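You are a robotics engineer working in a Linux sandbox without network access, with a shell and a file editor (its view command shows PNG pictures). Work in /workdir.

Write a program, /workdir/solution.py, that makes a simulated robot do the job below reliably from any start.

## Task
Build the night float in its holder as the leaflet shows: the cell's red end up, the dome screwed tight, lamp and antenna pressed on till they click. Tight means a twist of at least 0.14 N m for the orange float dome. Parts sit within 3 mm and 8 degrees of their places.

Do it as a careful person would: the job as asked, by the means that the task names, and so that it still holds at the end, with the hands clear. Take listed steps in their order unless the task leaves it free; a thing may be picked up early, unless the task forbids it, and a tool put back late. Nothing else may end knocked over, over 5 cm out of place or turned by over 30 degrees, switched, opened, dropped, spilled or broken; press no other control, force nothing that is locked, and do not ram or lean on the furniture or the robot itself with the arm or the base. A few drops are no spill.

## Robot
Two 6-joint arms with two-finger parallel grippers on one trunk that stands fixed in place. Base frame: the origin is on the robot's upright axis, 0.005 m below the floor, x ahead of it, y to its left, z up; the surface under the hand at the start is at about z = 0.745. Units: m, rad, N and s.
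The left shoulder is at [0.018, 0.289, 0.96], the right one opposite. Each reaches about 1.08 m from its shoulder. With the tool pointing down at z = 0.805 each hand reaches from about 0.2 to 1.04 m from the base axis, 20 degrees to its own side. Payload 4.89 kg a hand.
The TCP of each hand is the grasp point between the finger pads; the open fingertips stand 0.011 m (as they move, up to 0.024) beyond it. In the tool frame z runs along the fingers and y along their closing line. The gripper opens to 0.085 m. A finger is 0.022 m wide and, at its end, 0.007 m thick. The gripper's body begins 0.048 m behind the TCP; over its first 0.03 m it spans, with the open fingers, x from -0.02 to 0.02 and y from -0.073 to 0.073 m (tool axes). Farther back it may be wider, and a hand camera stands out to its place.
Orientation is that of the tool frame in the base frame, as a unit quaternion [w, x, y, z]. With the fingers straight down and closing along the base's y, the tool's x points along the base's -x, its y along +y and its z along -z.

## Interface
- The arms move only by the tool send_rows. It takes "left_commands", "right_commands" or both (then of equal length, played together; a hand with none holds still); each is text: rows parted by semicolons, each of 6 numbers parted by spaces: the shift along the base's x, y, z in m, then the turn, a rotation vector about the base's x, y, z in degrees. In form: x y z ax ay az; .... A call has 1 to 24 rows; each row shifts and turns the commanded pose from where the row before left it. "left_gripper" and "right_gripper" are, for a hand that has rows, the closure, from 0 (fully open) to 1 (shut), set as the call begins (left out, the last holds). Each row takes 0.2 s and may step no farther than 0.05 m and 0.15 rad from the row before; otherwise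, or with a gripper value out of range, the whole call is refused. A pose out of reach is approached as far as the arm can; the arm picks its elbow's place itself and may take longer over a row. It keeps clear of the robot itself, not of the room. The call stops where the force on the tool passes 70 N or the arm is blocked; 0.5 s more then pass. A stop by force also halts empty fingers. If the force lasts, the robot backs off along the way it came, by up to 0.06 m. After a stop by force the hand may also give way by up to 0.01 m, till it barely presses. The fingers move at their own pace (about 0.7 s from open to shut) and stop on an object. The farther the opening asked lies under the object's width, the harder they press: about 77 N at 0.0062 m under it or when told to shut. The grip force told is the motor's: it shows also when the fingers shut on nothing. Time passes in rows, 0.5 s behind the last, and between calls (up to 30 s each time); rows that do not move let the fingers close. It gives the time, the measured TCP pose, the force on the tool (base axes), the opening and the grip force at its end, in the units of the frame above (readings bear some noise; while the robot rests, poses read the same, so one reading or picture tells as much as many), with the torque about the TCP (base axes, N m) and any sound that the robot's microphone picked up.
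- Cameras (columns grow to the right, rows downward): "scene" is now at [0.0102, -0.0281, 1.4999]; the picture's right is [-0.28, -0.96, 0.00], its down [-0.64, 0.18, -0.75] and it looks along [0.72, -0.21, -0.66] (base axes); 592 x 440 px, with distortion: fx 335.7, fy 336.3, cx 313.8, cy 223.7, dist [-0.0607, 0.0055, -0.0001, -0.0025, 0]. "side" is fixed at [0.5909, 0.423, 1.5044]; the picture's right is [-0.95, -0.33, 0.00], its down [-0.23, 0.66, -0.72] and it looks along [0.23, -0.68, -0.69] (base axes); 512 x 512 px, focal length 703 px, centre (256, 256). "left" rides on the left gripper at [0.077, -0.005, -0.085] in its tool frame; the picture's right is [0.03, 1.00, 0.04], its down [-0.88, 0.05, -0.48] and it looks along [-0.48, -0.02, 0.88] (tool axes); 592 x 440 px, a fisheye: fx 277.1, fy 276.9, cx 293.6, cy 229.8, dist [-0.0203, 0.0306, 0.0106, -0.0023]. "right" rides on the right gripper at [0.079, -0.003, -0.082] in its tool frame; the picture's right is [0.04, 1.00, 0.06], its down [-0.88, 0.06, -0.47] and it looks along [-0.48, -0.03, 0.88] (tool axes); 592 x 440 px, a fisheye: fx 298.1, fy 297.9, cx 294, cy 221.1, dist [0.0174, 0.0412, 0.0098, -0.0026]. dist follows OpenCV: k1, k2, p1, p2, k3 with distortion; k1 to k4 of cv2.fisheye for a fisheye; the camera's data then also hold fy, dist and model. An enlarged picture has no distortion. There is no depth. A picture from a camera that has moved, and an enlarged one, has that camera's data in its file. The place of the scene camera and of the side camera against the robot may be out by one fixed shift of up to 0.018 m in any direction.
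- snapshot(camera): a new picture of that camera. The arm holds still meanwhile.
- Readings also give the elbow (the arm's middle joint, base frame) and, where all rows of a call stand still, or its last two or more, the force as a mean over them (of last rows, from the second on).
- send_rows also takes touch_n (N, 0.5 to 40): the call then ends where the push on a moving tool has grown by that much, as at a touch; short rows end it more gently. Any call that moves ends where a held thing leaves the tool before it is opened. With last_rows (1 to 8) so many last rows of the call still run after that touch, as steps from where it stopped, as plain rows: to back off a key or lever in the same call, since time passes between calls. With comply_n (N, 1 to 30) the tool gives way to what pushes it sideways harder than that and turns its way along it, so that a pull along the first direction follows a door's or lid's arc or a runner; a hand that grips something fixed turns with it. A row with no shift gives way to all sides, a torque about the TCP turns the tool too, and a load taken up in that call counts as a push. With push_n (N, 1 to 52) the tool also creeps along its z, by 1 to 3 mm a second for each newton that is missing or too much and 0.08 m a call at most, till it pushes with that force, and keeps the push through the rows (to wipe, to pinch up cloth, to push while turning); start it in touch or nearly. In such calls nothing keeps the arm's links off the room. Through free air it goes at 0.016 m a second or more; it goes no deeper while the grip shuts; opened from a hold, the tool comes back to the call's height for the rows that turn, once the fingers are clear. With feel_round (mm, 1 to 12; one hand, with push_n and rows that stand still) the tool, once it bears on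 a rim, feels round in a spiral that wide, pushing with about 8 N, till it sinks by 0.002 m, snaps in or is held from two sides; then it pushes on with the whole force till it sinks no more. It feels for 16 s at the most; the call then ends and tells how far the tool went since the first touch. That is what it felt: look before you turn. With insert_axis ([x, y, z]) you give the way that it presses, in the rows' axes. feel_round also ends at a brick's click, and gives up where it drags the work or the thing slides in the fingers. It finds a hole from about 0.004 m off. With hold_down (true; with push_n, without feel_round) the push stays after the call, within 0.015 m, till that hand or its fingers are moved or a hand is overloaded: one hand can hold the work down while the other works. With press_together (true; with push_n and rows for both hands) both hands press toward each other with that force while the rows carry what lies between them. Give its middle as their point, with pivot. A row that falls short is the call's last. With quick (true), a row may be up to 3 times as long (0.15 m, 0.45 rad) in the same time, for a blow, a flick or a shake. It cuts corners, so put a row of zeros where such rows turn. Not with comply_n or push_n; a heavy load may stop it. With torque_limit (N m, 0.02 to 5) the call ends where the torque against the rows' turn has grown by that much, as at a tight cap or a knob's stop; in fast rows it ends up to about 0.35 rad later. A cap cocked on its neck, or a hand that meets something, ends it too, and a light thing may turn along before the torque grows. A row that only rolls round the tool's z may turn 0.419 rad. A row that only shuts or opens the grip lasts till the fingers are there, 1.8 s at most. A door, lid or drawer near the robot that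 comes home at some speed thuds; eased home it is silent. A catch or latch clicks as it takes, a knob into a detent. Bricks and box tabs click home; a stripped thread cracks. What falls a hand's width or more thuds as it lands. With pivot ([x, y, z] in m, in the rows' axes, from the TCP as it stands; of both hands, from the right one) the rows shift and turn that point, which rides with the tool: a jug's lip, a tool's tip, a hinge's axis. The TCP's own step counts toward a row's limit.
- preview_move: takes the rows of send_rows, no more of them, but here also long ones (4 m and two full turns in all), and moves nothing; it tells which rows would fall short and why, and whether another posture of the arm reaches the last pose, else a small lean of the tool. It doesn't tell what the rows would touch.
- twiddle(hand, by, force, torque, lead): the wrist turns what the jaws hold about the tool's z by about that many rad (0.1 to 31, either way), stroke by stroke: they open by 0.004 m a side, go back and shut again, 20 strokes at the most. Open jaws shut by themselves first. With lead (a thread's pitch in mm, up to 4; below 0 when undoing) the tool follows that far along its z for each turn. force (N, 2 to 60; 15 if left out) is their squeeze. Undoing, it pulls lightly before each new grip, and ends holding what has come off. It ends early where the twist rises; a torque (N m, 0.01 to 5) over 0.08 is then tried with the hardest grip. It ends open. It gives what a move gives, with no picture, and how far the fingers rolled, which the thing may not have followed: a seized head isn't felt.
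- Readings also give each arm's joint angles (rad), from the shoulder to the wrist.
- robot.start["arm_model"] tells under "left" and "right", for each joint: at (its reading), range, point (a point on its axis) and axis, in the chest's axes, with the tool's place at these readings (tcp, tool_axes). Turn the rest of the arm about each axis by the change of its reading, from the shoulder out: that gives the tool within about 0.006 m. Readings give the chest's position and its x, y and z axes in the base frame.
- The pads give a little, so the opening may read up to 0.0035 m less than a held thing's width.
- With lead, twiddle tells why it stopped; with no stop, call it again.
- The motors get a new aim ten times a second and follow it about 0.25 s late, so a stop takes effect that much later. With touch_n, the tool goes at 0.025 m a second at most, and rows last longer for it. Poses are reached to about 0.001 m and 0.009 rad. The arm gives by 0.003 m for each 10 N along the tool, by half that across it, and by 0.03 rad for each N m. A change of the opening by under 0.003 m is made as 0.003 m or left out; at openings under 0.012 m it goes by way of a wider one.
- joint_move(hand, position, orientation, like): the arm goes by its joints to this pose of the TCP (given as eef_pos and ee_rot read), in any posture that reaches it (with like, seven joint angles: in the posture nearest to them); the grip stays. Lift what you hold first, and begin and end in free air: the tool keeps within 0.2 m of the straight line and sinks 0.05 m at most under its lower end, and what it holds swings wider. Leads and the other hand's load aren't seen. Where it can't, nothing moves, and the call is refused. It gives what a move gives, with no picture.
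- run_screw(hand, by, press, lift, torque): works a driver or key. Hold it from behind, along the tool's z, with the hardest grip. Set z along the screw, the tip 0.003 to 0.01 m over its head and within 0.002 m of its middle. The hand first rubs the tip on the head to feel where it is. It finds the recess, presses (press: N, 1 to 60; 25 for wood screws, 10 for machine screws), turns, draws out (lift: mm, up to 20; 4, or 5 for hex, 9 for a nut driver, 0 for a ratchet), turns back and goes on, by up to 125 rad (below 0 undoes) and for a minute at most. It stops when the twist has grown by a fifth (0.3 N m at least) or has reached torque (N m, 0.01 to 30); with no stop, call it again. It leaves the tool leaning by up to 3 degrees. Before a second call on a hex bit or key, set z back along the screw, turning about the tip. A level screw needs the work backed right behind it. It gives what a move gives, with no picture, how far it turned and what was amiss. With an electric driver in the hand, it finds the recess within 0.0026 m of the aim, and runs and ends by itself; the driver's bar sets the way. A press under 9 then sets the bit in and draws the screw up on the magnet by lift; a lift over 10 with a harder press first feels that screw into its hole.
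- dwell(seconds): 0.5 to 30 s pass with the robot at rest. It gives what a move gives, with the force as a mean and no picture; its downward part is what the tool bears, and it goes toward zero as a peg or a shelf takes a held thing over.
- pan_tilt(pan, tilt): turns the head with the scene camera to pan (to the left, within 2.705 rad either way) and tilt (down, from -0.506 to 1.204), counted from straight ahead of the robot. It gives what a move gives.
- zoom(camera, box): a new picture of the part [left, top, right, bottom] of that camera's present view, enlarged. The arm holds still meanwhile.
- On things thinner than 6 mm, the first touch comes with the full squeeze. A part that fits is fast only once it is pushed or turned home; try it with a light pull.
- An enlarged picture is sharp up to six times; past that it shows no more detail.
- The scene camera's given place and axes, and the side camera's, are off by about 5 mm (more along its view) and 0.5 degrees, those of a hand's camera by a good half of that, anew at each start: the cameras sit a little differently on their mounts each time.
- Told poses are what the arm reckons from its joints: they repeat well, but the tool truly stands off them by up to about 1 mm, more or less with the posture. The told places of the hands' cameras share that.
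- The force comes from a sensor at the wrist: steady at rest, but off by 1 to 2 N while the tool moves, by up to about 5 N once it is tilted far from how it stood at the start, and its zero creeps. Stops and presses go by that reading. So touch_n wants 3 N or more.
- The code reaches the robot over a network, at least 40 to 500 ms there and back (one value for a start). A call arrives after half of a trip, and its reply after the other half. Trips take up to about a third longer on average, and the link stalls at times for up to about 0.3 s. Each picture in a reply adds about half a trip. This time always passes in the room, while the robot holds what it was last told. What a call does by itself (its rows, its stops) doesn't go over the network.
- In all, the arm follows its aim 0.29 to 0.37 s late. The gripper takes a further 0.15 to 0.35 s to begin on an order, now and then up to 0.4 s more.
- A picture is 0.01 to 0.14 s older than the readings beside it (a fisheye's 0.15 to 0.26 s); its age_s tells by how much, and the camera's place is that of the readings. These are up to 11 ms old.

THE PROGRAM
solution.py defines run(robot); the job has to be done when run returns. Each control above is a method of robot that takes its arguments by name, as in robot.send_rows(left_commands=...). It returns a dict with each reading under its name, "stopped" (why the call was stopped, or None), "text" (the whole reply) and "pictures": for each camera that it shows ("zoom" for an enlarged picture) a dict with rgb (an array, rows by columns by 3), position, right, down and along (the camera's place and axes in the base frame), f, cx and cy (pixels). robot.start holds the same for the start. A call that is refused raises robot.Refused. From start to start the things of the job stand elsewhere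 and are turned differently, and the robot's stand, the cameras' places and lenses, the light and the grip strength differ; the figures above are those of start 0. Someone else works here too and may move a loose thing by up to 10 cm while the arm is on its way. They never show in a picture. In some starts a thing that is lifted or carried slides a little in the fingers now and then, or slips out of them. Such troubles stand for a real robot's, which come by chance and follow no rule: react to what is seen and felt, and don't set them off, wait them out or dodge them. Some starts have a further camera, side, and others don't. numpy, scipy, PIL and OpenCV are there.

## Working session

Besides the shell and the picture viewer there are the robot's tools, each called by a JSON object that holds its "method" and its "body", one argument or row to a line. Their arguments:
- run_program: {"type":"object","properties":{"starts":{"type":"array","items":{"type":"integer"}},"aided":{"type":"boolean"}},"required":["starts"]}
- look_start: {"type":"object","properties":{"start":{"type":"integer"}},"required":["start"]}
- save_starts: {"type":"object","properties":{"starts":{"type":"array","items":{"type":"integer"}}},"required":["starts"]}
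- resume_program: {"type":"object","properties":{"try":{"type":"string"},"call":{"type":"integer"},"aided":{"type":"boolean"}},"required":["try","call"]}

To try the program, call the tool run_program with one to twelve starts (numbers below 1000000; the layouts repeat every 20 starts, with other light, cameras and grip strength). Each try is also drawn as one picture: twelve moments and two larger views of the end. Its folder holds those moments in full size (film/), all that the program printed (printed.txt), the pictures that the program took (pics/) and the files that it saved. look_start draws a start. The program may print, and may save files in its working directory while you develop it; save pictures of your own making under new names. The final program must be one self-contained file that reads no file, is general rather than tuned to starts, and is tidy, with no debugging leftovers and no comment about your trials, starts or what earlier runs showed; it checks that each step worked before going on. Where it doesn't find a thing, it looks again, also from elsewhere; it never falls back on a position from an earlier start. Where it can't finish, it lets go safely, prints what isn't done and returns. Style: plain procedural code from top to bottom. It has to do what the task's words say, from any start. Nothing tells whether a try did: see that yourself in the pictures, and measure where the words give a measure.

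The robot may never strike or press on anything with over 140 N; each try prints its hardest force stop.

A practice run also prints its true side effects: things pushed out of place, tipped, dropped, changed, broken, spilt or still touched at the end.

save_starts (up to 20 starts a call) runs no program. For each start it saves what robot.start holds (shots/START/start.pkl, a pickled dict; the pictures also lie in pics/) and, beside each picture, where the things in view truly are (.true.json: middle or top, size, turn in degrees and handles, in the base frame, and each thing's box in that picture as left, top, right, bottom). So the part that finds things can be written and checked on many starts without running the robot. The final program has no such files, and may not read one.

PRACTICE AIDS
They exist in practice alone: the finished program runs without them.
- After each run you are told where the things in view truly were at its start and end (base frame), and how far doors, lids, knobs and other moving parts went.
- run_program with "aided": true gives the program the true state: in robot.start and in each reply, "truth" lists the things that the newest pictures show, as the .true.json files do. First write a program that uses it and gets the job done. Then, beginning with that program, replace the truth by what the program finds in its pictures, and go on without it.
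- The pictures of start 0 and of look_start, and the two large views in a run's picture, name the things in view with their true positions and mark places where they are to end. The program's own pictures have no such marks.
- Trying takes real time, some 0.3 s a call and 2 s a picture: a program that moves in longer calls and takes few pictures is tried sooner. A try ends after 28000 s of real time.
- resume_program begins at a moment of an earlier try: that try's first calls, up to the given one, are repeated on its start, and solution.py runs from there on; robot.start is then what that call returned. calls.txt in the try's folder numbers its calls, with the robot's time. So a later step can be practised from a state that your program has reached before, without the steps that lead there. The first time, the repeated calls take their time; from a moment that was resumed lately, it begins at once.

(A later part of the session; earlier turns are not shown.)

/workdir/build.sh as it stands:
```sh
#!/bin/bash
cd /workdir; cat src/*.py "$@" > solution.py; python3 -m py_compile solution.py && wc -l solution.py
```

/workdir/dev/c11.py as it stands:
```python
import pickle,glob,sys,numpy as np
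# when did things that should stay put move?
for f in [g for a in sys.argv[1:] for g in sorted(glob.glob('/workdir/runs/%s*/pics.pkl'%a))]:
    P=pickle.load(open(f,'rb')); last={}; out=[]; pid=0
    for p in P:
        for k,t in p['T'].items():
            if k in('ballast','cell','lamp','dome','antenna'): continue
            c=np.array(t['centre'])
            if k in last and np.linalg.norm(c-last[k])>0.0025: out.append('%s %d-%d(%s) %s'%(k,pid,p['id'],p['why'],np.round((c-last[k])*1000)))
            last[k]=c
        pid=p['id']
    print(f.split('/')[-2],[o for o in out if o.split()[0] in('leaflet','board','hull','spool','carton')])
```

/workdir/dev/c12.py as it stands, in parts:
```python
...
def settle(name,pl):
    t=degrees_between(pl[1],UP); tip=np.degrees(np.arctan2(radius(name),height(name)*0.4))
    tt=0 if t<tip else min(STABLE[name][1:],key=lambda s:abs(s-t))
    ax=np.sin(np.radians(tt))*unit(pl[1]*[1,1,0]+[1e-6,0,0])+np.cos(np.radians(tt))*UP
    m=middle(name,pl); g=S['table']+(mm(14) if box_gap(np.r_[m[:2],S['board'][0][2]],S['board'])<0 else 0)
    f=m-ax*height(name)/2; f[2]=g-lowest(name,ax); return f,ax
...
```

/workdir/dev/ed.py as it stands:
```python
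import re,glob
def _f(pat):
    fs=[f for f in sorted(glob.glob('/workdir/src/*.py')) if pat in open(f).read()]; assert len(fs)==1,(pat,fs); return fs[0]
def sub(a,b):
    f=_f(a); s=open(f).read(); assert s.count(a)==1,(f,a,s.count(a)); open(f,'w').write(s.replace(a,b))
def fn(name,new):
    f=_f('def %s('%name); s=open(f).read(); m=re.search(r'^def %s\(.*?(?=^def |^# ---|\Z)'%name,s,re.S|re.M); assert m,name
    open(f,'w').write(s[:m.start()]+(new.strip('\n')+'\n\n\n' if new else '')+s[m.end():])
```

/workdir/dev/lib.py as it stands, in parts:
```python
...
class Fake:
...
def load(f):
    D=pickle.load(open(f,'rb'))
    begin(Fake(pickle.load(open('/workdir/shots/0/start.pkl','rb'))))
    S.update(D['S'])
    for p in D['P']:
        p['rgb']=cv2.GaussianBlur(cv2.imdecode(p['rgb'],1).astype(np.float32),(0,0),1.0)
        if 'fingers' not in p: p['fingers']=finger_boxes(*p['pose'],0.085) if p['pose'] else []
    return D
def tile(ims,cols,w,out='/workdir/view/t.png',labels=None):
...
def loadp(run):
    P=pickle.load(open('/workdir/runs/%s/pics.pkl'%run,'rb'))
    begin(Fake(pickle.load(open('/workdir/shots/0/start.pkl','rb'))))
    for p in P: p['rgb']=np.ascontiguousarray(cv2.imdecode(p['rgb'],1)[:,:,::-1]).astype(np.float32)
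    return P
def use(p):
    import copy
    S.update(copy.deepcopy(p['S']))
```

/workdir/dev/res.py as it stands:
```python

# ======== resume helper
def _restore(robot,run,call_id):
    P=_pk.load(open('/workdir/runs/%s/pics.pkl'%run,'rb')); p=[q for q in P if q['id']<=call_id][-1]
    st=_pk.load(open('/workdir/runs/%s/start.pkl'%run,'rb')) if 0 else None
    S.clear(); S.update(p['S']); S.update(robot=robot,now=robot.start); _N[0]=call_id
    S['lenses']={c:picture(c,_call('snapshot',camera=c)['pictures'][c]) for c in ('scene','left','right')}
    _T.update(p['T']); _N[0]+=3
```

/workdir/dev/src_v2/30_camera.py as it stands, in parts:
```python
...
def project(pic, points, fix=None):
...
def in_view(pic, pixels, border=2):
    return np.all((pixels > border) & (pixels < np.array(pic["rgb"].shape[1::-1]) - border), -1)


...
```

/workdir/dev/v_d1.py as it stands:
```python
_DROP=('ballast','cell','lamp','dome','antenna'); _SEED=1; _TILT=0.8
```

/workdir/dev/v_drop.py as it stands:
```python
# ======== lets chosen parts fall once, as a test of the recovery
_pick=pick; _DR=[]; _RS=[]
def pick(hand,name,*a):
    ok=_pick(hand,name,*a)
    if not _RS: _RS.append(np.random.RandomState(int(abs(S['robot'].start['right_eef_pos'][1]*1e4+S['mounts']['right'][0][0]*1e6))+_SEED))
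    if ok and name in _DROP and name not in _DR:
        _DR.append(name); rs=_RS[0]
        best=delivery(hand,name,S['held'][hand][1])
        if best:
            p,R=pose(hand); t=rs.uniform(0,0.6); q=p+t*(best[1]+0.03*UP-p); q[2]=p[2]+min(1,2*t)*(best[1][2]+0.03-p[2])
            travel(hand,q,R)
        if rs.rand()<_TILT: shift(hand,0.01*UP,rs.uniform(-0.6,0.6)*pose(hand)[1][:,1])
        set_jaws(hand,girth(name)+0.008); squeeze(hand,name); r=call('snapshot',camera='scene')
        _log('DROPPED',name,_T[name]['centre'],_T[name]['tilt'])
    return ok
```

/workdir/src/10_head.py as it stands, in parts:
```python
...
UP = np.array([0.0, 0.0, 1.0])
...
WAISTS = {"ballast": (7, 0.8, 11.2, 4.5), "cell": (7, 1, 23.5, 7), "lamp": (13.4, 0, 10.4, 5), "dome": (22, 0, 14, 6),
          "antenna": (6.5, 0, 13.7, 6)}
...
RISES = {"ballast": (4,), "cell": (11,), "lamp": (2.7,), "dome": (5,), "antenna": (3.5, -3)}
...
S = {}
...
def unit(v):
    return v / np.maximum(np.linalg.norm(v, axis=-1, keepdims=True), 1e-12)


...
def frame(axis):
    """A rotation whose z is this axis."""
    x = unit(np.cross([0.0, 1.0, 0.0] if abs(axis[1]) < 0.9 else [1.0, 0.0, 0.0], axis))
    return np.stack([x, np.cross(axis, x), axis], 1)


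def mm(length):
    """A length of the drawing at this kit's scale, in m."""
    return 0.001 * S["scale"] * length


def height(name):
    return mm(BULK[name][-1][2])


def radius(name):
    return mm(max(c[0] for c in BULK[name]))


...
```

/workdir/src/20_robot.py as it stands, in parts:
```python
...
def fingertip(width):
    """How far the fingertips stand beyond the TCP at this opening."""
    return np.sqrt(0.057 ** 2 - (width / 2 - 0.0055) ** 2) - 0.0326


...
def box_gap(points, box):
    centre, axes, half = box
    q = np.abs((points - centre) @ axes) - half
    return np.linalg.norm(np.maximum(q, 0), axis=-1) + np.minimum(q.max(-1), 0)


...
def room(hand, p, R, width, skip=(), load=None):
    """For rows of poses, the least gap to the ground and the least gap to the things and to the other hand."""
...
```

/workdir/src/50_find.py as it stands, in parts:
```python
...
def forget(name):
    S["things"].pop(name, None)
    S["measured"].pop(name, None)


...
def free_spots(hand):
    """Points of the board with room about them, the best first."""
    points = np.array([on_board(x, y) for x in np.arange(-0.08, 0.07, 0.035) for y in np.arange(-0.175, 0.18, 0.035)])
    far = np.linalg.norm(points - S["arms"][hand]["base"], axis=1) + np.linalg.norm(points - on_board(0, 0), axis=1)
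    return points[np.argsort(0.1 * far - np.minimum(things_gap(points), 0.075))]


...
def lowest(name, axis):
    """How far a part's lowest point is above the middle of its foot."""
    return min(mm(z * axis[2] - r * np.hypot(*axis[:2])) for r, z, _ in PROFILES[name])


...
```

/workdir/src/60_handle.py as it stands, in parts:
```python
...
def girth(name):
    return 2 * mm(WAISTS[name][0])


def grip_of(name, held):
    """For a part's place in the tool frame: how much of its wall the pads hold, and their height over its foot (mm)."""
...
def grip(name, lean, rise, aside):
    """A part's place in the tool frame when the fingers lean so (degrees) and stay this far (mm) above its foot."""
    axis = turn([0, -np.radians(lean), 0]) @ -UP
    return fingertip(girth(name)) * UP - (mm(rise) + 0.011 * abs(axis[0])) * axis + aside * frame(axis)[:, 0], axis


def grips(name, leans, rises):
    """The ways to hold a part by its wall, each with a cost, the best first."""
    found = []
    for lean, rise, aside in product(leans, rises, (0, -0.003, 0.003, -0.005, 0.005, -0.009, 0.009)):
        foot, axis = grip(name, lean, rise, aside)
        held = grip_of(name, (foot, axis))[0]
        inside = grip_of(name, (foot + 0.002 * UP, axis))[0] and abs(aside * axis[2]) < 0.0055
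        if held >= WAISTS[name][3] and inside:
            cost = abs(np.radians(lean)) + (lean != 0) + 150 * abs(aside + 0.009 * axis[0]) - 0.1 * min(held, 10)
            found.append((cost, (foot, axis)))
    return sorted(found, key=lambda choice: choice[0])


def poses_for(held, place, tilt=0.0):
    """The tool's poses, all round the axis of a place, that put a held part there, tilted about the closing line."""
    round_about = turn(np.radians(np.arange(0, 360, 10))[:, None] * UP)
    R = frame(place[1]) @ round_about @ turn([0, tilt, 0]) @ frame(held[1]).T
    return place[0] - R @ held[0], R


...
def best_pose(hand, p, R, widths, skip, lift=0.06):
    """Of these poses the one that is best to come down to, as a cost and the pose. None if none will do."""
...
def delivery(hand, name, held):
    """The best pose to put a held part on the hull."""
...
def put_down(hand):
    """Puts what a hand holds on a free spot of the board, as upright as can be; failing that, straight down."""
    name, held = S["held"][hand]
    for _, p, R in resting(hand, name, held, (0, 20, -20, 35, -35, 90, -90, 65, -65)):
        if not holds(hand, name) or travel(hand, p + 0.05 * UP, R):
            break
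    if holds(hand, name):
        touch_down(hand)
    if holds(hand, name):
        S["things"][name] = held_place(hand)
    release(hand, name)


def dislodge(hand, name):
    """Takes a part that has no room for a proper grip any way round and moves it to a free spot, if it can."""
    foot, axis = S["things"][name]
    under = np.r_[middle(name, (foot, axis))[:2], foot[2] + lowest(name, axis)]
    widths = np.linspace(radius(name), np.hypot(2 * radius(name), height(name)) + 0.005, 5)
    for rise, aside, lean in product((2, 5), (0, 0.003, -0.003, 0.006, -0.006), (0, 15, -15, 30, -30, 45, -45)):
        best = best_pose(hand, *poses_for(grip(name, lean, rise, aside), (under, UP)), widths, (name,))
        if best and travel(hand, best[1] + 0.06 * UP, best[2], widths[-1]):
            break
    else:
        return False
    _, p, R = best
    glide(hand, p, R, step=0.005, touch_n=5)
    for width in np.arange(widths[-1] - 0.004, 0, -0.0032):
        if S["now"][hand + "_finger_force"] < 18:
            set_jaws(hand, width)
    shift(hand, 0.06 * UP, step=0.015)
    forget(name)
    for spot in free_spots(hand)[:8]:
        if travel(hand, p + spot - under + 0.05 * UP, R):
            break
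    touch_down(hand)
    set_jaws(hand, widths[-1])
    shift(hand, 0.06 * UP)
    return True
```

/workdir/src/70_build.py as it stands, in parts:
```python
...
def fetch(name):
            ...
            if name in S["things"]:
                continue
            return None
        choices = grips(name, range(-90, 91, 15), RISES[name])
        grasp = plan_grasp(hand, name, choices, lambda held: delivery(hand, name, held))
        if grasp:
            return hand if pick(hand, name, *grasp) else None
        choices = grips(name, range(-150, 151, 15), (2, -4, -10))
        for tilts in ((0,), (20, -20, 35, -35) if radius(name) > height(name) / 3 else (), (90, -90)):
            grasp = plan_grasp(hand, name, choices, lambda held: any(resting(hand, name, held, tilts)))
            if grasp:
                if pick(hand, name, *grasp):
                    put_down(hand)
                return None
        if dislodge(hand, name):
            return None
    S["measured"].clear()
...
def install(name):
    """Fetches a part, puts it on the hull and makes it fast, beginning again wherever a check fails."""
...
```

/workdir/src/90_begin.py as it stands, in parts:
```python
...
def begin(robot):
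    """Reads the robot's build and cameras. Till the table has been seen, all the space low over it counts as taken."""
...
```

```bash
cd /workdir; cat > dev/e16.py <<'E'
exec(open('/workdir/dev/ed.py').read())
fn('resting','''
def resting(hand, name, held, tilts):
    """Yields costs and poses that put a held part on the board at one of these tilts, first with its top to the arm."""
    widths = girth(name), girth(name) + 0.014
    for tilt, point in product(np.radians(tilts), free_spots(hand)[:6]):
        drop = 0.0005 - lowest(name, np.array([np.sin(tilt), 0, np.cos(tilt)]))
        p, R = poses_for(held, (point + drop * UP, UP), tilt)
        for some in np.split(np.argsort(R @ held[1] @ (point - S["arms"][hand]["base"])), 4 if tilt else 1):
            best = best_pose(hand, p[some], R[some], widths, (name,))
            if best:
                yield best
''')
E
python3 dev/e16.py; time python3 dev/c12.py 25
```

```text
ballast 0 [(0, 51), (1, 2)]
ballast 90 [(0, 40), (1, 51), (2, 6)]
cell 0 [(0, 25)]
cell 90 [(0, 36), (1, 17)]
cell 180 [(1, 46), (2, 1)]
lamp 0 [(0, 27)]
lamp 90 [(0, 51), (1, 15)]
lamp 144 [(1, 57)]
dome 0 [(0, 42)]
dome 121 [(0, 64), (1, 19)]
antenna 0 [(0, 45), (1, 1)]
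antenna 93 [(0, 59), (1, 13), (2, 3), (9, 4)]
021_start19 antenna 93 1904 False 5 p 35 p 35 p 35 p 35 p 35 p 35 [-148. -182.   -6.] 77
021_start19 antenna 93 1912 False 5 D p 90 p 35 p 35 p 35 p 35 [ 5. 32.  7.] 42
021_start19 antenna 93 1918 False 5 p 35 p 35 p 35 p 35 p 35 p 35 [-90.  82.   7.] 171
021_start19 antenna 93 1920 False 5 p 35 p 35 p 35 p 35 p 35 p 35 [-57. -45.   7.] 165
real	5m20.402s
user	10m32.525s
sys	0m1.745s
```

```bash
cd /workdir; cat > dev/c13.py <<'E'
exec(open('/workdir/dev/c12.py').read().split("if __name__")[0])
for run in ('021_start19','021_start12'):
    P=pickle.load(open('/workdir/runs/%s/pics.pkl'%run,'rb')); name='antenna'; hand='right'
    begin(Fake(pickle.load(open('/workdir/shots/0/start.pkl','rb'))))
    use([q for q in P if q['why']=='locate' and len(q['S']['fitted'])==4][0]); forget(name)
    pt=free_spots(hand)[0]; S['things'][name]=settle(name,(pt,unit((S['arms'][hand]['base']-pt)*[1,1,0])))
    print(run,S['scale'])
    for lean in range(-90,91,15):
        row=[]
        for c,held in grips(name,[lean],RISES[name]):
            p,R=poses_for(held,S['things'][name]); i=R[:,2,2].argmin(); g=room(hand,p[i:i+1],R[i:i+1],girth(name),(name,))[0][0]
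            if g>-0.002: row.append('(%.0f %.0f g%.1f %s%s)'%(*grip_of(name,held),g*1000,'P' if best_pose(hand,p,R,(girth(name),girth(name)+0.008),(name,)) else '-','D' if delivery(hand,name,held) else '-'))
        print(lean,*row)
E
python3 dev/c13.py
```

```text
021_start19 0.9321643109618598
-90 (14 -3 g2.7 --) (9 3 g2.4 --) (14 -3 g0.7 --) (9 3 g0.4 --)
-75 (14 -3 g0.6 -D) (9 4 g0.3 -D) (14 -3 g-1.4 --) (8 4 g-1.7 -D)
-60 (11 -3 g-1.5 -D)
-45 (8 -3 g-0.5 -D)
-30
-15
0
15
30
45 (8 -3 g-0.5 -D)
60 (11 -3 g-1.5 -D)
75 (14 -3 g0.6 -D) (9 4 g0.3 -D) (14 -3 g-1.4 --) (8 4 g-1.7 -D)
90 (14 -3 g2.7 P-) (9 3 g2.4 P-) (14 -3 g0.7 --) (9 3 g0.4 --)
021_start12 0.9761962474872315
-90 (14 -3 g3.1 --) (9 3 g2.8 --) (14 -3 g1.1 --) (9 4 g0.8 --)
-75 (14 -3 g1.0 -D) (9 4 g0.7 -D) (14 -3 g-1.0 -D) (8 4 g-1.3 -D)
-60 (11 -3 g-1.1 -D)
-45 (8 -3 g-0.1 -D)
-30
-15
0
15
30
45 (8 -3 g-0.1 -D)
60 (11 -3 g-1.1 -D)
75 (14 -3 g1.0 PD) (9 4 g0.7 -D) (14 -3 g-1.0 -D) (8 4 g-1.3 -D)
90 (14 -3 g3.1 P-) (9 3 g2.8 P-) (14 -3 g1.1 P-) (9 4 g0.8 --)
```

```bash
cd /workdir; cat > dev/e17.py <<'E'
exec(open('/workdir/dev/ed.py').read())
sub('product(leans, rises, (0, -0.003, 0.003, -0.005, 0.005, -0.009, 0.009))','product(leans, rises, 0.001 * np.arange(-9, 10))')
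sub('''def resting(hand, name, held, tilts):''','''def resting_tilts(name):
    """The tilts at which a part may be put down, in groups, the best first. A squat part rights itself if it leans."""
    return [(0,), (20, -20, 35, -35) if radius(name) > height(name) / 3 else (), (90, -90), (70, -70)]


def resting(hand, name, held, tilts):''')
sub('resting(hand, name, held, (0, 20, -20, 35, -35, 90, -90, 65, -65))','resting(hand, name, held, sum(resting_tilts(name), ()))')
sub('for tilts in ((0,), (20, -20, 35, -35) if radius(name) > height(name) / 3 else (), (90, -90)):','for tilts in resting_tilts(name):')
E
python3 dev/e17.py; python3 dev/c13.py | grep -v '^-' | cut -c1-200;  time python3 dev/c12.py 25
```

```text
021_start19 0.9321643109618598
0
15
30
45 (6 -3 g0.5 -D) (8 -3 g-0.5 -D) (8 -3 g-1.5 -D)
60 (9 -3 g-0.5 -D) (7 -3 g0.5 -D) (11 -3 g-1.5 -D)
75 (11 -3 g1.6 PD) (14 -3 g0.6 -D) (9 4 g0.3 -D) (14 -3 g-0.4 -D) (9 4 g-0.7 -D) (14 -3 g-1.4 --) (8 4 g-1.7 -D)
90 (14 -3 g2.7 P-) (9 3 g2.4 P-) (14 -3 g1.7 P-) (9 4 g1.4 P-) (14 -3 g0.7 --) (9 3 g0.4 --) (14 -3 g-0.3 --) (9 3 g-0.6 --) (14 -3 g-1.3 --) (9 3 g-1.6 --)
021_start12 0.9761962474872315
0
15
30
45 (6 -3 g1.9 PD) (7 -3 g0.9 PD) (8 -3 g-0.1 -D) (9 -3 g-1.1 -D)
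60 (10 -3 g-0.1 -D) (8 -3 g0.9 PD) (11 -3 g-1.1 -D)
75 (12 -3 g2.0 PD) (14 -3 g1.0 PD) (9 4 g0.7 -D) (14 -3 g0.0 -D) (9 4 g-0.3 -D) (14 -3 g-1.0 -D) (8 4 g-1.3 -D) (14 -3 g-2.0 -D)
90 (14 -3 g3.1 P-) (9 3 g2.8 P-) (14 -3 g2.1 P-) (9 4 g1.8 P-) (14 -3 g1.1 P-) (9 4 g0.8 --) (14 -3 g0.1 --) (9 4 g-0.2 --) (14 -3 g-0.9 --) (9 4 g-1.2 --) (14 -3 g-1.9 --)
Still running in the background as job /tmp/bash_jobs.1000/52010c21fcbc (pid 6040).
```

```bash
tail -n +17 /tmp/bash_jobs.1000/52010c21fcbc/stdout; cat /tmp/bash_jobs.1000/52010c21fcbc/stderr
```

```text
ballast 0 [(0, 52), (1, 1)]
ballast 90 [(0, 57), (1, 36), (2, 4)]
cell 0 [(0, 25)]
cell 90 [(0, 36), (1, 17)]
cell 180 [(1, 46), (2, 1)]
lamp 0 [(0, 27)]
lamp 90 [(0, 52), (1, 14)]
lamp 144 [(1, 57)]
dome 0 [(0, 42)]
dome 121 [(0, 66), (1, 17)]
antenna 0 [(0, 45), (1, 1)]
antenna 93 [(0, 67), (1, 12)]

real	10m31.800s
user	20m52.189s
sys	0m2.031s
```

```bash
cd /workdir; ./build.sh dev/hook.py dev/v_drop.py dev/v_d1.py; df -h /workdir | tail -1; du -sh runs
```

```text
1561 solution.py
/dev/vda        252G  4.5G   77G   6% /
3.0G	runs
```

{"method": "run_program", "body": {
  "starts": [16,17,19,0,1,2,4,6,7,8,10,37],
  "aided": true
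}}

```text
start 16: the program ran to its end; ended at 1009 s after 415 calls; force stops 0; side effects: none; picture: runs/028_start16/film.png
truly, at the start (base frame, m): brass ballast middle [0.877, 0.124, 0.758], turned -83.0 degrees; blue cell middle [0.833, -0.056, 0.764], turned -107.0 degrees; green lamp insert middle [0.828, -0.23, 0.761], turned 17.0 degrees; orange float dome middle [0.83, -0.17, 0.777], turned -137.0 degrees; lime antenna middle [0.743, -0.19, 0.78], turned -103.0 degrees; black float hull middle [0.789, -0.017, 0.797], turned -93.0 degrees
truly, at the end (base frame, m): brass ballast middle [0.79, -0.017, 0.809], turned -4.0 degrees; blue cell middle [0.79, -0.017, 0.828], turned 155.0 degrees; green lamp insert middle [0.789, -0.017, 0.847], turned 37.0 degrees; orange float dome middle [0.789, -0.017, 0.855], turned -124.0 degrees; lime antenna middle [0.789, -0.017, 0.9], turned -54.0 degrees; line spool middle [0.512, -0.675, 0.746], turned -133.0 degrees; card box left front ear middle [0.483, -0.803, 0.738], turned to 0.0 degrees (shut 90.0, open 0.0); card box left side middle [0.562, -0.807, 0.738], turned to 0.0 degrees (shut 90.0, open 0.0); orange carton middle [0.684, -0.774, 0.747], turned -16.0 degrees; card box left back ear middle [0.639, -0.811, 0.738], turned to 0.0 degrees (shut 90.0, open 0.0)
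truly, parts that move: card box left front ear turns from 90 (shut) to 0 (open) degrees: 0 at the start, 0 to 0 on the way, 0 at the end; card box left side turns from 90 (shut) to 0 (open) degrees: 0 at the start, 0 to 0 on the way, 0 at the end; card box left back ear turns from 90 (shut) to 0 (open) degrees: 0 at the start, 0 to 0 on the way, 0 at the end
The night float is built.

start 17: the program ran to its end; ended at 896 s after 441 calls; force stops 0; side effects: none; picture: runs/028_start17/film.png
truly, at the start (base frame, m): brass ballast middle [0.921, 0.147, 0.737], turned -6.0 degrees; blue cell middle [0.856, 0.051, 0.757], turned 128.0 degrees; green lamp insert middle [0.793, -0.031, 0.754], turned 9.0 degrees; orange float dome middle [0.79, -0.134, 0.768], turned 114.0 degrees; lime antenna middle [0.728, -0.105, 0.771], turned -178.0 degrees
truly, at the end (base frame, m): brass ballast middle [0.778, 0.073, 0.798], turned -20.0 degrees; blue cell middle [0.779, 0.073, 0.816], turned 179.0 degrees; green lamp insert middle [0.779, 0.073, 0.833], turned -153.0 degrees; orange float dome middle [0.779, 0.073, 0.84], turned 46.0 degrees; lime antenna middle [0.779, 0.073, 0.882], turned -164.0 degrees; line spool middle [0.512, -0.603, 0.741], turned -101.0 degrees; card box left front ear middle [0.517, -0.728, 0.733], turned to 0.0 degrees (shut 90.0, open 0.0); card box left side middle [0.596, -0.726, 0.733], turned to 0.0 degrees (shut 90.0, open 0.0); orange carton middle [0.722, -0.673, 0.745], turned -30.0 degrees; card box left back ear middle [0.673, -0.725, 0.733], turned to 0.0 degrees (shut 90.0, open 0.0); card box inner wall middle [0.475, -0.839, 0.733], turned to 0.0 degrees (shut 90.0, open 0.0); card box wall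 top middle [0.497, -0.838, 0.733], turned to -0.0 degrees (shut 90.0, open 0.0); card box front wall middle [0.519, -0.838, 0.733], turned to -0.0 degrees (shut 90.0, open 0.0); card box middle [0.598, -0.837, 0.733], turned -89.0 degrees
truly, parts that move: card box left front ear turns from 90 (shut) to 0 (open) degrees: 0 at the start, 0 to 0 on the way, 0 at the end; card box left side turns from 90 (shut) to 0 (open) degrees: 0 at the start, 0 to 0 on the way, 0 at the end; card box left back ear turns from 90 (shut) to 0 (open) degrees: 0 at the start, 0 to 0 on the way, 0 at the end; card box inner wall turns from 90 (shut) to 0 (open) degrees: 0 at the start, 0 to 0 on the way, 0 at the end; card box wall top turns from 90 (shut) to 0 (open) degrees: -0 at the start, -0 to -0 on the way, -0 at the end; card box front wall turns from 90 (shut) to 0 (open) degrees: -0 at the start, -0 to -0 on the way, -0 at the end
The night float is built.

start 19: the program ran to its end; ended at 962 s after 426 calls; force stops 0; side effects: none; picture: runs/028_start19/film.png
truly, at the start (base frame, m): brass ballast middle [0.873, 0.027, 0.765], turned 161.0 degrees; blue cell middle [0.767, 0.202, 0.758], turned 160.0 degrees; green lamp insert middle [0.836, -0.27, 0.756], turned -174.0 degrees; orange float dome middle [0.881, -0.121, 0.783], turned -66.0 degrees; lime antenna middle [0.754, -0.194, 0.786], turned -43.0 degrees
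truly, at the end (base frame, m): brass ballast middle [0.909, -0.067, 0.752], turned 153.0 degrees; blue cell middle [0.767, 0.202, 0.758], turned 160.0 degrees; green lamp insert middle [0.836, -0.27, 0.756], turned -174.0 degrees; orange float dome middle [0.881, -0.121, 0.783], turned -66.0 degrees; lime antenna middle [0.754, -0.194, 0.786], turned -43.0 degrees; line spool middle [0.574, -0.73, 0.756], turned 119.0 degrees; orange carton middle [0.714, -0.71, 0.76], turned -58.0 degrees
Not done: the ballast could not be brought to its seat. Still to be fitted: ballast, cell, lamp, dome, antenna.

start 0: the program ran to its end; ended at 828 s after 407 calls; force stops 0; side effects: none; picture: runs/028_start0/film.png
truly, at the start (base frame, m): brass ballast middle [0.815, 0.02, 0.766], turned -100.0 degrees; blue cell middle [0.828, -0.145, 0.773], turned 79.0 degrees; green lamp insert middle [0.702, -0.41, 0.755], turned -46.0 degrees; orange float dome middle [0.827, -0.199, 0.785], turned 51.0 degrees; lime antenna middle [0.731, -0.327, 0.788], turned -153.0 degrees; black float hull middle [0.77, -0.141, 0.806], turned -95.0 degrees
truly, at the end (base frame, m): brass ballast middle [0.769, -0.141, 0.818], turned -118.0 degrees; blue cell middle [0.77, -0.141, 0.838], turned -30.0 degrees; green lamp insert middle [0.77, -0.141, 0.857], turned -39.0 degrees; orange float dome middle [0.77, -0.141, 0.865], turned -36.0 degrees; lime antenna middle [0.77, -0.141, 0.91], turned 164.0 degrees; line spool middle [0.463, -0.811, 0.754], turned -66.0 degrees; orange carton middle [0.603, -0.79, 0.758], turned 34.0 degrees
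The night float is built.

start 1: the program ran to its end; ended at 854 s after 394 calls; force stops 0; side effects: none; picture: runs/028_start1/film.png
truly, at the start (base frame, m): brass ballast middle [0.811, -0.103, 0.756], turned -54.0 degrees; blue cell middle [0.868, -0.073, 0.744], turned 35.0 degrees; green lamp insert middle [0.77, -0.353, 0.759], turned 27.0 degrees; orange float dome middle [0.721, -0.405, 0.76], turned 159.0 degrees; lime antenna middle [0.666, -0.34, 0.776], turned 30.0 degrees
truly, at the end (base frame, m): brass ballast middle [0.723, -0.154, 0.803], turned -123.0 degrees; blue cell middle [0.722, -0.153, 0.821], turned 78.0 degrees; green lamp insert middle [0.722, -0.154, 0.838], turned 33.0 degrees; orange float dome middle [0.722, -0.154, 0.845], turned 113.0 degrees; lime antenna middle [0.722, -0.154, 0.886], turned 89.0 degrees; line spool middle [0.504, -0.844, 0.746], turned -57.0 degrees
The night float is built.

start 2: the program ran to its end; ended at 874 s after 401 calls; force stops 0; side effects: none; picture: runs/028_start2/film.png
truly, at the start (base frame, m): brass ballast middle [0.806, 0.179, 0.753], turned 150.0 degrees; blue cell middle [0.78, 0.207, 0.759], turned -95.0 degrees; green lamp insert middle [0.752, -0.192, 0.756], turned -136.0 degrees; orange float dome middle [0.866, -0.107, 0.772], turned 22.0 degrees; lime antenna middle [0.717, -0.197, 0.775], turned 91.0 degrees; black float hull middle [0.749, 0.014, 0.792], turned -85.0 degrees
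truly, at the end (base frame, m): brass ballast middle [0.75, 0.013, 0.804], turned 179.0 degrees; blue cell middle [0.749, 0.014, 0.823], turned -105.0 degrees; green lamp insert middle [0.749, 0.014, 0.842], turned -110.0 degrees; orange float dome middle [0.749, 0.014, 0.85], turned 96.0 degrees; lime antenna middle [0.749, 0.014, 0.895], turned 104.0 degrees; line spool middle [0.559, -0.733, 0.741], turned -74.0 degrees; orange carton middle [0.701, -0.715, 0.742], turned 9.0 degrees; card box left front ear middle [0.545, -0.806, 0.733], turned to 0.0 degrees (shut 90.0, open 0.0); card box left side middle [0.624, -0.799, 0.733], turned to 0.0 degrees (shut 90.0, open 0.0)
truly, parts that move: card box left front ear turns from 90 (shut) to 0 (open) degrees: 0 at the start, 0 to 0 on the way, 0 at the end; card box left side turns from 90 (shut) to 0 (open) degrees: 0 at the start, 0 to 0 on the way, 0 at the end
The night float is built.

start 4: the program ran to its end; ended at 932 s after 422 calls; force stops 0; side effects: none; picture: runs/028_start4/film.png
truly, at the start (base frame, m): brass ballast middle [0.682, 0.226, 0.767], turned 111.0 degrees; blue cell middle [0.645, 0.084, 0.773], turned 5.0 degrees; green lamp insert middle [0.605, -0.139, 0.77], turned 91.0 degrees; orange float dome middle [0.675, -0.148, 0.784], turned 179.0 degrees; lime antenna middle [0.559, -0.107, 0.787], turned 174.0 degrees; black float hull middle [0.635, 0.034, 0.803], turned -106.0 degrees; night float leaflet middle [0.886, -0.079, 0.878], turned -101.0 degrees; night float kit board middle [0.635, 0.034, 0.765], turned -106.0 degrees
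truly, at the end (base frame, m): brass ballast middle [0.634, 0.034, 0.814], turned 29.0 degrees; blue cell middle [0.635, 0.034, 0.832], turned 25.0 degrees; green lamp insert middle [0.634, 0.034, 0.849], turned 100.0 degrees; orange float dome middle [0.634, 0.034, 0.857], turned -147.0 degrees; lime antenna middle [0.634, 0.034, 0.898], turned -166.0 degrees; line spool middle [0.372, -0.62, 0.757], turned -29.0 degrees; orange carton middle [0.442, -0.72, 0.758], turned -1.0 degrees; card box left back ear middle [0.451, -0.766, 0.749], turned to 0.0 degrees (shut 90.0, open 0.0); card box left side middle [0.373, -0.76, 0.749], turned to 0.0 degrees (shut 90.0, open 0.0); card box left lid wing middle [0.526, -0.782, 0.749], turned to 0.0 degrees (shut 90.0, open 0.0); card box left front ear middle [0.294, -0.754, 0.749], turned to 0.0 degrees (shut 90.0, open 0.0)
truly, parts that move: card box left back ear turns from 90 (shut) to 0 (open) degrees: 0 at the start, 0 to 0 on the way, 0 at the end; card box left side turns from 90 (shut) to 0 (open) degrees: 0 at the start, 0 to 0 on the way, 0 at the end; card box left lid wing turns from 90 (shut) to 0 (open) degrees: 0 at the start, 0 to 0 on the way, 0 at the end; card box left front ear turns from 90 (shut) to 0 (open) degrees: 0 at the start, 0 to 0 on the way, 0 at the end
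The night float is built.

start 6: the program ran to its end; ended at 972 s after 398 calls; force stops 0; side effects: none; picture: runs/028_start6/film.png
truly, at the start (base frame, m): brass ballast middle [0.765, 0.103, 0.764], turned 117.0 degrees; blue cell middle [0.848, -0.025, 0.771], turned 166.0 degrees; green lamp insert middle [0.807, -0.226, 0.768], turned -13.0 degrees; orange float dome middle [0.717, -0.098, 0.783], turned -128.0 degrees; lime antenna middle [0.716, -0.203, 0.787], turned 96.0 degrees; orange carton middle [0.673, -0.661, 0.753], turned -21.0 degrees; black float hull middle [0.73, 0.002, 0.805], turned -86.0 degrees; line spool middle [0.576, -0.681, 0.752], turned -88.0 degrees
truly, at the end (base frame, m): brass ballast middle [0.729, 0.001, 0.817], turned 108.0 degrees; blue cell middle [0.729, 0.001, 0.837], turned -129.0 degrees; green lamp insert middle [0.729, 0.002, 0.855], turned 5.0 degrees; orange float dome middle [0.729, 0.002, 0.864], turned 120.0 degrees; lime antenna middle [0.729, 0.002, 0.91], turned 104.0 degrees; line spool middle [0.576, -0.681, 0.752], turned -88.0 degrees; orange carton middle [0.673, -0.661, 0.753], turned -21.0 degrees; card box left front ear middle [0.522, -0.816, 0.744], turned to 0.0 degrees (shut 90.0, open 0.0); card box left side middle [0.601, -0.81, 0.744], turned to 0.0 degrees (shut 90.0, open 0.0)
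truly, parts that move: card box left front ear turns from 90 (shut) to 0 (open) degrees: 0 at the start, 0 to 0 on the way, 0 at the end; card box left side turns from 90 (shut) to 0 (open) degrees: 0 at the start, 0 to 0 on the way, 0 at the end
The night float is built.

start 7: the program ran to its end; ended at 866 s after 400 calls; force stops 0; side effects: none; picture: runs/028_start7/film.png
truly, at the start (base frame, m): brass ballast middle [0.793, 0.12, 0.752], turned 11.0 degrees; blue cell middle [0.752, 0.043, 0.759], turned -122.0 degrees; green lamp insert middle [0.799, -0.308, 0.755], turned -176.0 degrees; orange float dome middle [0.721, -0.188, 0.771], turned 12.0 degrees; lime antenna middle [0.719, -0.294, 0.774], turned -84.0 degrees; black float hull middle [0.75, -0.092, 0.791], turned -91.0 degrees; night float kit board middle [0.75, -0.092, 0.75], turned -91.0 degrees
truly, at the end (base frame, m): brass ballast middle [0.75, -0.093, 0.803], turned -34.0 degrees; blue cell middle [0.749, -0.092, 0.823], turned -115.0 degrees; green lamp insert middle [0.75, -0.092, 0.841], turned -170.0 degrees; orange float dome middle [0.75, -0.092, 0.849], turned -104.0 degrees; lime antenna middle [0.75, -0.092, 0.894], turned -102.0 degrees; line spool middle [0.488, -0.774, 0.74], turned -83.0 degrees; orange carton middle [0.625, -0.739, 0.741], turned 18.0 degrees
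The night float is built.

start 8: the program ran to its end; ended at 782 s after 376 calls; force stops 0; side effects: none; picture: runs/028_start8/film.png
truly, at the start (base frame, m): brass ballast middle [0.827, -0.068, 0.751], turned 135.0 degrees; blue cell middle [0.775, -0.037, 0.757], turned 108.0 degrees; green lamp insert middle [0.803, -0.219, 0.754], turned 82.0 degrees; orange float dome middle [0.794, -0.328, 0.76], turned -176.0 degrees; lime antenna middle [0.713, -0.241, 0.771], turned -37.0 degrees; black float hull middle [0.732, -0.084, 0.787], turned -91.0 degrees; night float kit board middle [0.732, -0.084, 0.749], turned -91.0 degrees
truly, at the end (base frame, m): brass ballast middle [0.734, -0.085, 0.798], turned 134.0 degrees; blue cell middle [0.734, -0.085, 0.816], turned 94.0 degrees; green lamp insert middle [0.734, -0.085, 0.833], turned 91.0 degrees; orange float dome middle [0.734, -0.085, 0.84], turned 8.0 degrees; lime antenna middle [0.734, -0.085, 0.881], turned -30.0 degrees; line spool middle [0.496, -0.773, 0.741], turned -29.0 degrees
The night float is built.

start 10: the program ran to its end; ended at 795 s after 393 calls; force stops 0; side effects: none; picture: runs/028_start10/film.png
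truly, at the start (base frame, m): brass ballast middle [0.722, 0.047, 0.756], turned -31.0 degrees; blue cell middle [0.746, 0.168, 0.763], turned -56.0 degrees; green lamp insert middle [0.744, -0.168, 0.76], turned -98.0 degrees; orange float dome middle [0.698, -0.137, 0.775], turned 122.0 degrees; lime antenna middle [0.634, -0.165, 0.778], turned -107.0 degrees; black float hull middle [0.673, 0.007, 0.795], turned -95.0 degrees; night float kit board middle [0.673, 0.007, 0.755], turned -95.0 degrees
truly, at the end (base frame, m): brass ballast middle [0.673, 0.006, 0.807], turned -156.0 degrees; blue cell middle [0.673, 0.008, 0.826], turned -19.0 degrees; green lamp insert middle [0.673, 0.007, 0.845], turned -85.0 degrees; orange float dome middle [0.673, 0.007, 0.853], turned 57.0 degrees; lime antenna middle [0.673, 0.007, 0.897], turned -103.0 degrees; orange carton middle [0.551, -0.635, 0.749], turned -31.0 degrees; line spool middle [0.341, -0.65, 0.745], turned -92.0 degrees; card box left back ear middle [0.488, -0.779, 0.737], turned to 0.0 degrees (shut 90.0, open 0.0); card box left side middle [0.411, -0.772, 0.737], turned to 0.0 degrees (shut 90.0, open 0.0); card box left front ear middle [0.332, -0.765, 0.737], turned to 0.0 degrees (shut 90.0, open 0.0); card box left lid wing middle [0.564, -0.795, 0.737], turned to 0.0 degrees (shut 90.0, open 0.0)
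truly, parts that move: card box left back ear turns from 90 (shut) to 0 (open) degrees: 0 at the start, 0 to 0 on the way, 0 at the end; card box left side turns from 90 (shut) to 0 (open) degrees: 0 at the start, 0 to 0 on the way, 0 at the end; card box left front ear turns from 90 (shut) to 0 (open) degrees: 0 at the start, 0 to 0 on the way, 0 at the end; card box left lid wing turns from 90 (shut) to 0 (open) degrees: 0 at the start, 0 to 0 on the way, 0 at the end
The night float is built.

start 37: the program ran to its end; ended at 797 s after 391 calls; force stops 0; side effects: none; picture: runs/028_start37/film.png
truly, at the start (base frame, m): brass ballast middle [0.913, 0.147, 0.737], turned -165.0 degrees; blue cell middle [0.856, 0.051, 0.757], turned 128.0 degrees; green lamp insert middle [0.793, -0.031, 0.754], turned 9.0 degrees; orange float dome middle [0.79, -0.134, 0.768], turned 114.0 degrees; lime antenna middle [0.728, -0.105, 0.771], turned -178.0 degrees; black float hull middle [0.779, 0.073, 0.787], turned -90.0 degrees
truly, at the end (base frame, m): brass ballast middle [0.778, 0.074, 0.798], turned -178.0 degrees; blue cell middle [0.779, 0.074, 0.816], turned 114.0 degrees; green lamp insert middle [0.778, 0.074, 0.833], turned 12.0 degrees; orange float dome middle [0.778, 0.074, 0.84], turned 41.0 degrees; lime antenna middle [0.778, 0.074, 0.882], turned -173.0 degrees; line spool middle [0.512, -0.603, 0.741], turned -101.0 degrees; card box left front ear middle [0.517, -0.728, 0.733], turned to 0.0 degrees (shut 90.0, open 0.0); card box left side middle [0.596, -0.726, 0.733], turned to 0.0 degrees (shut 90.0, open 0.0); orange carton middle [0.722, -0.673, 0.745], turned -30.0 degrees; card box left back ear middle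 [0.673, -0.725, 0.733], turned to 0.0 degrees (shut 90.0, open 0.0); card box inner wall middle [0.475, -0.839, 0.733], turned to 0.0 degrees (shut 90.0, open 0.0); card box wall top middle [0.497, -0.838, 0.733], turned to -0.0 degrees (shut 90.0, open 0.0); card box front wall middle [0.519, -0.838, 0.733], turned to -0.0 degrees (shut 90.0, open 0.0); card box middle [0.598, -0.837, 0.733], turned -89.0 degrees
truly, parts that move: card box left front ear turns from 90 (shut) to 0 (open) degrees: 0 at the start, 0 to 0 on the way, 0 at the end; card box left side turns from 90 (shut) to 0 (open) degrees: 0 at the start, 0 to 0 on the way, 0 at the end; card box left back ear turns from 90 (shut) to 0 (open) degrees: 0 at the start, 0 to 0 on the way, 0 at the end; card box inner wall turns from 90 (shut) to 0 (open) degrees: 0 at the start, 0 to 0 on the way, 0 at the end; card box wall top turns from 90 (shut) to 0 (open) degrees: -0 at the start, -0 to -0 on the way, -0 at the end; card box front wall turns from 90 (shut) to 0 (open) degrees: -0 at the start, -0 to -0 on the way, -0 at the end
The night float is built.
```

```bash
cd /workdir; python3 dev/c11.py 028 | grep -v '\[\]'; grep -l -E "dislodge.*True" runs/028_*/log.txt; sed -n '/DROPPED ballast/,$p' runs/028_start19/log.txt | cut -c1-150 | head -24; cat > dev/c14.py <<'E'
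import pickle,glob,sys
for f in sorted(glob.glob('/workdir/runs/%s*/pics.pkl'%sys.argv[1])):
    T=pickle.load(open(f,'rb'))[-1]['T']; print(f.split('/')[-2],[T[n]['tilt'] for n in ('ballast','cell','lamp','dome','antenna','hull')],end='; ')
E
python3 dev/c14.py 028; python3 dev/c14.py 027
```

```text
runs/028_start17/log.txt
runs/028_start6/log.txt
52 94  DROPPED ballast [0.909, -0.067, 0.752] 0
54 97  offer left ballast -> False 0.0s
60 106   fit inspect hull [0.8, 0.89] moved [ 0.3  0.5 -0. ] 0.1 deg mid [785.6 -34.8 801.6] tilt 0.1 | err [-0.4  0.2  0.6] true tilt 0
62 108   in_bore left ballast -> False 0.0s
62 108   recognise ballast [0.0, 0.0] mid [785.5 -34.8 845.3] tilt 0.0 | err [-123.5   32.2   93.3] true tilt 0 1.0s
62 108  on_seat left ballast -> None 1.4s
67 118  search ballast -> True 0.3s
72 130  fit inspect hull [0.87, 0.73] moved [0.3 0.3 0.1] 0.1 deg mid [785.5 -34.9 801.7] tilt 0.1 | err [-0.5  0.1  0.7] true tilt 0
76 136   recognise dome [0.81, 0.98] mid [ 880.5 -120.9  782.7] tilt 0.0 | err [-0.5  0.1 -0.3] true tilt 0 0.2s
76 136  locate dome right -> True 0.3s
80 143   recognise ballast [0.48, 0.59] mid [910.6 -67.2 751.9] tilt 26.0 | err [ 1.6 -0.2 -0.1] true tilt 0 1.0s
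82 146   recognise ballast [0.46, 0.58, 0.57] mid [910.5 -67.2 751.8] tilt 26.4 | err [ 1.5 -0.2 -0.2] true tilt 0 1.5s
82 146  locate ballast right -> True 2.7s
82 146  plan_grasp right ballast -> None 0.1s
82 146  plan_grasp right ballast -> None 1.1s
82 146  plan_grasp right ballast -> None 1.2s
82 146  plan_grasp right ballast -> None 1.2s
82 146  plan_grasp right ballast -> None 1.1s
82 146  dislodge right ballast -> False 0.1s
87 165  fit inspect hull [0.79, 0.9] moved [-0.2  0.5 -0.1] 0.1 deg mid [785.2 -34.7 801.5] tilt 0.1 | err [-0.8  0.3  0.5] true tilt 0
91 173   recognise ballast [0.66, 0.53] mid [909.2 -66.4 752.2] tilt 19.9 | err [0.2 0.6 0.2] true tilt 0 1.0s
93 177   recognise ballast [0.65, 0.51, 0.52] mid [909.5 -66.4 751.4] tilt 14.4 | err [ 0.5  0.6 -0.6] true tilt 0 1.6s
95 181   recognise ballast [0.47, 0.44, 0.62] mid [910.8 -66.1 751.1] tilt 30.9 | err [ 1.8  0.9 -0.9] true tilt 0 1.6s
97 186   recognise ballast [0.54, 0.57, 0.69] mid [909.1 -66.9 752. ] tilt 0.0 | err [0.1 0.1 0. ] true tilt 0 1.6s
028_start0 [0, 0, 0, 0, 0, 0]; 028_start1 [180, 0, 0, 0, 0, 0]; 028_start10 [180, 0, 0, 0, 0, 0]; 028_start16 [0, 0, 0, 0, 0, 0]; 028_start17 [180, 0, 0, 0, 0, 0]; 028_start19 [0, 0, 0, 0, 0, 0]; 028_start2 [180, 0, 0, 0, 0, 0]; 028_start37 [0, 0, 0, 0, 0, 0]; 028_start4 [180, 0, 0, 0, 0, 0]; 028_start6 [0, 0, 0, 0, 0, 0]; 028_start7 [0, 0, 0, 0, 0, 0]; 028_start8 [0, 0, 0, 0, 0, 0]; 027_start11 [180, 0, 0, 0, 0, 0]; 027_start12 [0, 0, 0, 0, 0, 0]; 027_start13 [0, 0, 0, 0, 0, 0]; 027_start14 [0, 0, 0, 0, 0, 0]; 027_start15 [0, 0, 0, 0, 0, 0]; 027_start16 [180, 0, 0, 0, 0, 0]; 027_start17 [180, 0, 0, 0, 93, 0]; 027_start18 [180, 0, 0, 0, 0, 0]; 027_start19 [180, 0, 0, 0, 93, 0]; 027_start3 [180, 0, 0, 0, 0, 0]; 027_start5 [180, 0, 0, 0, 0, 0]; 027_start9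 [180, 90, 0, 0, 0, 0]; 
```

```bash
cd /workdir; cat > dev/c15.py <<'E'
exec(open('/workdir/dev/lib.py').read())
ims=[];lab=[]
for run in ('027_start18','027_start11'):
    P=loadp(run)
    for p in [q for q in P if q['why']=='locate' and not q['S']['fitted']][:4]:
        use(p); c=project(p,np.array(p['T']['ballast']['centre'])); r=int(p['focal'][0]*0.014/np.linalg.norm(p['at']-p['T']['ballast']['centre']))
        if in_view(p,c,r): ims.append(p['rgb'][int(c[1])-r:int(c[1])+r,int(c[0])-r:int(c[0])+r]); lab.append('tilt %s'%p['T']['ballast']['tilt'])
ims=ims[:8];lab=lab[:8]
P=loadp('028_start19'); use([q for q in P if q['id']>82][0])
for q in [q for q in P if q['id'] in(78,80,82,89)]:
    im=q['rgb'].astype(np.uint8)
    for box,pts,col in ((S['leaflet'],[(-1,t,-1) for t in np.linspace(-1,1,200)],(255,255,0)),(S['board'],[(1,t,1) for t in np.linspace(-1,1,200)],(0,255,255))):
        for a in project(q,box[0]+(np.array(pts)*box[2])@box[1].T): cv2.circle(im,tuple(int(v) for v in np.clip(a,-99,9999)),2,col,-1)
    ims.append(im); lab.append(q['id'])
tile(ims,4,300,labels=lab)
m=np.array(P[-1]['T']['ballast']['centre']); print(box_gap(m,S['board']),box_gap(m,S['leaflet']))
E
rm -f view/t.png; python3 dev/c15.py
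```

```text
0.007965703801099122 0.021500500628128933
```

View /workdir/view/t.png

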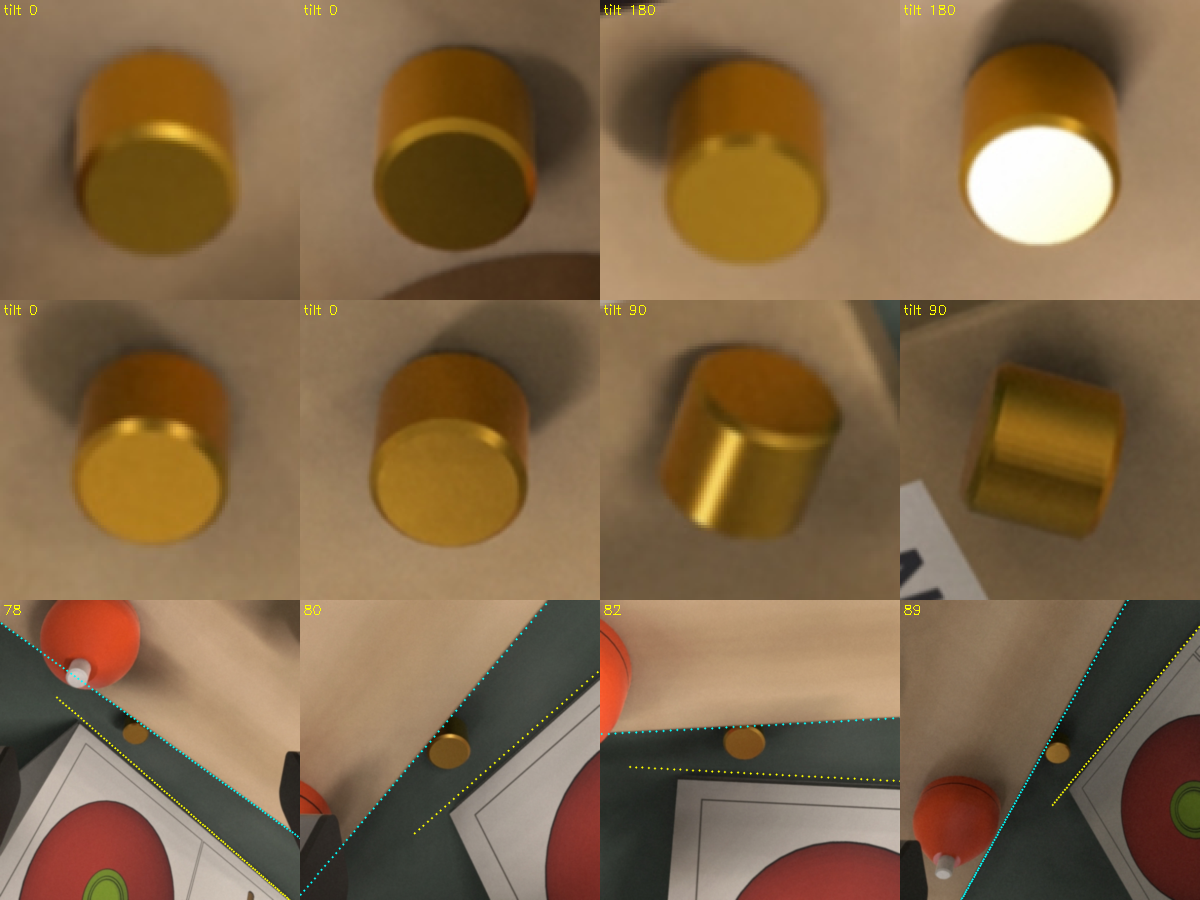

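```bash
cd /workdir; cat > dev/c16.py <<'E'
exec(open('/workdir/dev/lib.py').read())
P=pickle.load(open('/workdir/runs/028_start19/pics.pkl','rb')); begin(Fake(pickle.load(open('/workdir/shots/0/start.pkl','rb'))))
use([q for q in P if q['id']==82][0]); name='ballast'; hand='right'
under=np.r_[0.9095,-0.067,S['table']]
widths = np.linspace(radius(name), np.hypot(2 * radius(name), height(name)) + 0.005, 5)
t=time.time()
for rise,aside,lean in product((2,5),0.001*np.arange(-12,13,1.5),range(-40,41,10)):
    b=best_pose(hand, *poses_for(grip(name, lean, rise, aside), (under, UP)), widths, (name,))
    if b: print(rise,round(aside,4),lean,b[0])
print(time.time()-t)
E
python3 dev/c16.py
```

```text
2 -0.009 -20 1.2340522129987122
2 -0.009 -10 1.2555072052930398
2 -0.0075 -10 1.0417004020595528
5 -0.0105 -20 1.3122196885177277
5 -0.0105 -10 1.338651820554187
5 -0.009 -20 1.1033901652649125
5 -0.009 -10 1.1248451575592442
5 -0.0075 -20 0.9543307516385255
5 -0.0075 -10 0.911038354325757
5 -0.006 -10 0.7166094701267212
0.5327620506286621
```

```bash
cd /workdir; cat > dev/e18.py <<'E'
exec(open('/workdir/dev/ed.py').read())
fn('grip','')
fn('grips','''
def grips(name, leans, rises, firm=True):
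    """Ways to hold a part, as its place in the tool frame, each with a cost, the best first.

    The fingers lean from the part's axis by one of the leans (degrees) and end one of the rises (mm) above its foot.
    """
    found = []
    for lean, rise, aside in product(np.radians(leans), rises, 0.001 * np.arange(-9, 10)):
        axis = np.array([np.sin(lean), 0, -np.cos(lean)])
        foot = fingertip(girth(name)) * UP - (mm(rise) + 0.011 * abs(axis[0])) * axis + aside * frame(axis)[:, 0]
        held, deep = (grip_of(name, (foot + out * UP, axis))[0] for out in (0, 0.002))
        if deep and (not firm or (held >= WAISTS[name][3] and abs(aside * axis[2]) < 0.0055)):
            cost = abs(lean) + (lean != 0) + 150 * abs(aside + 0.009 * axis[0]) - 0.1 * min(held, 10)
            found.append((cost, (foot, axis)))
    return sorted(found, key=lambda grip: grip[0])
''')
sub('''    for rise, aside, lean in product((2, 5), (0, 0.003, -0.003, 0.006, -0.006), (0, 15, -15, 30, -30, 45, -45)):
        best = best_pose(hand, *poses_for(grip(name, lean, rise, aside), (under, UP)), widths, (name,))
''','''    for _, held in grips(name, range(-40, 41, 10), (2, 5), firm=False):
        best = best_pose(hand, *poses_for(held, (under, UP)), widths, (name,))
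''')
sub('foot[2] + lowest(name, axis)]','max(foot[2] + lowest(name, axis), S["table"])]')
E
python3 dev/e18.py; cat > dev/r3.py <<'E'
def run(robot):
    _restore(robot,'028_start19',76)
    install('ballast')
E
./build.sh dev/hook.py dev/res.py dev/r3.py
```

```text
1553 solution.py
```

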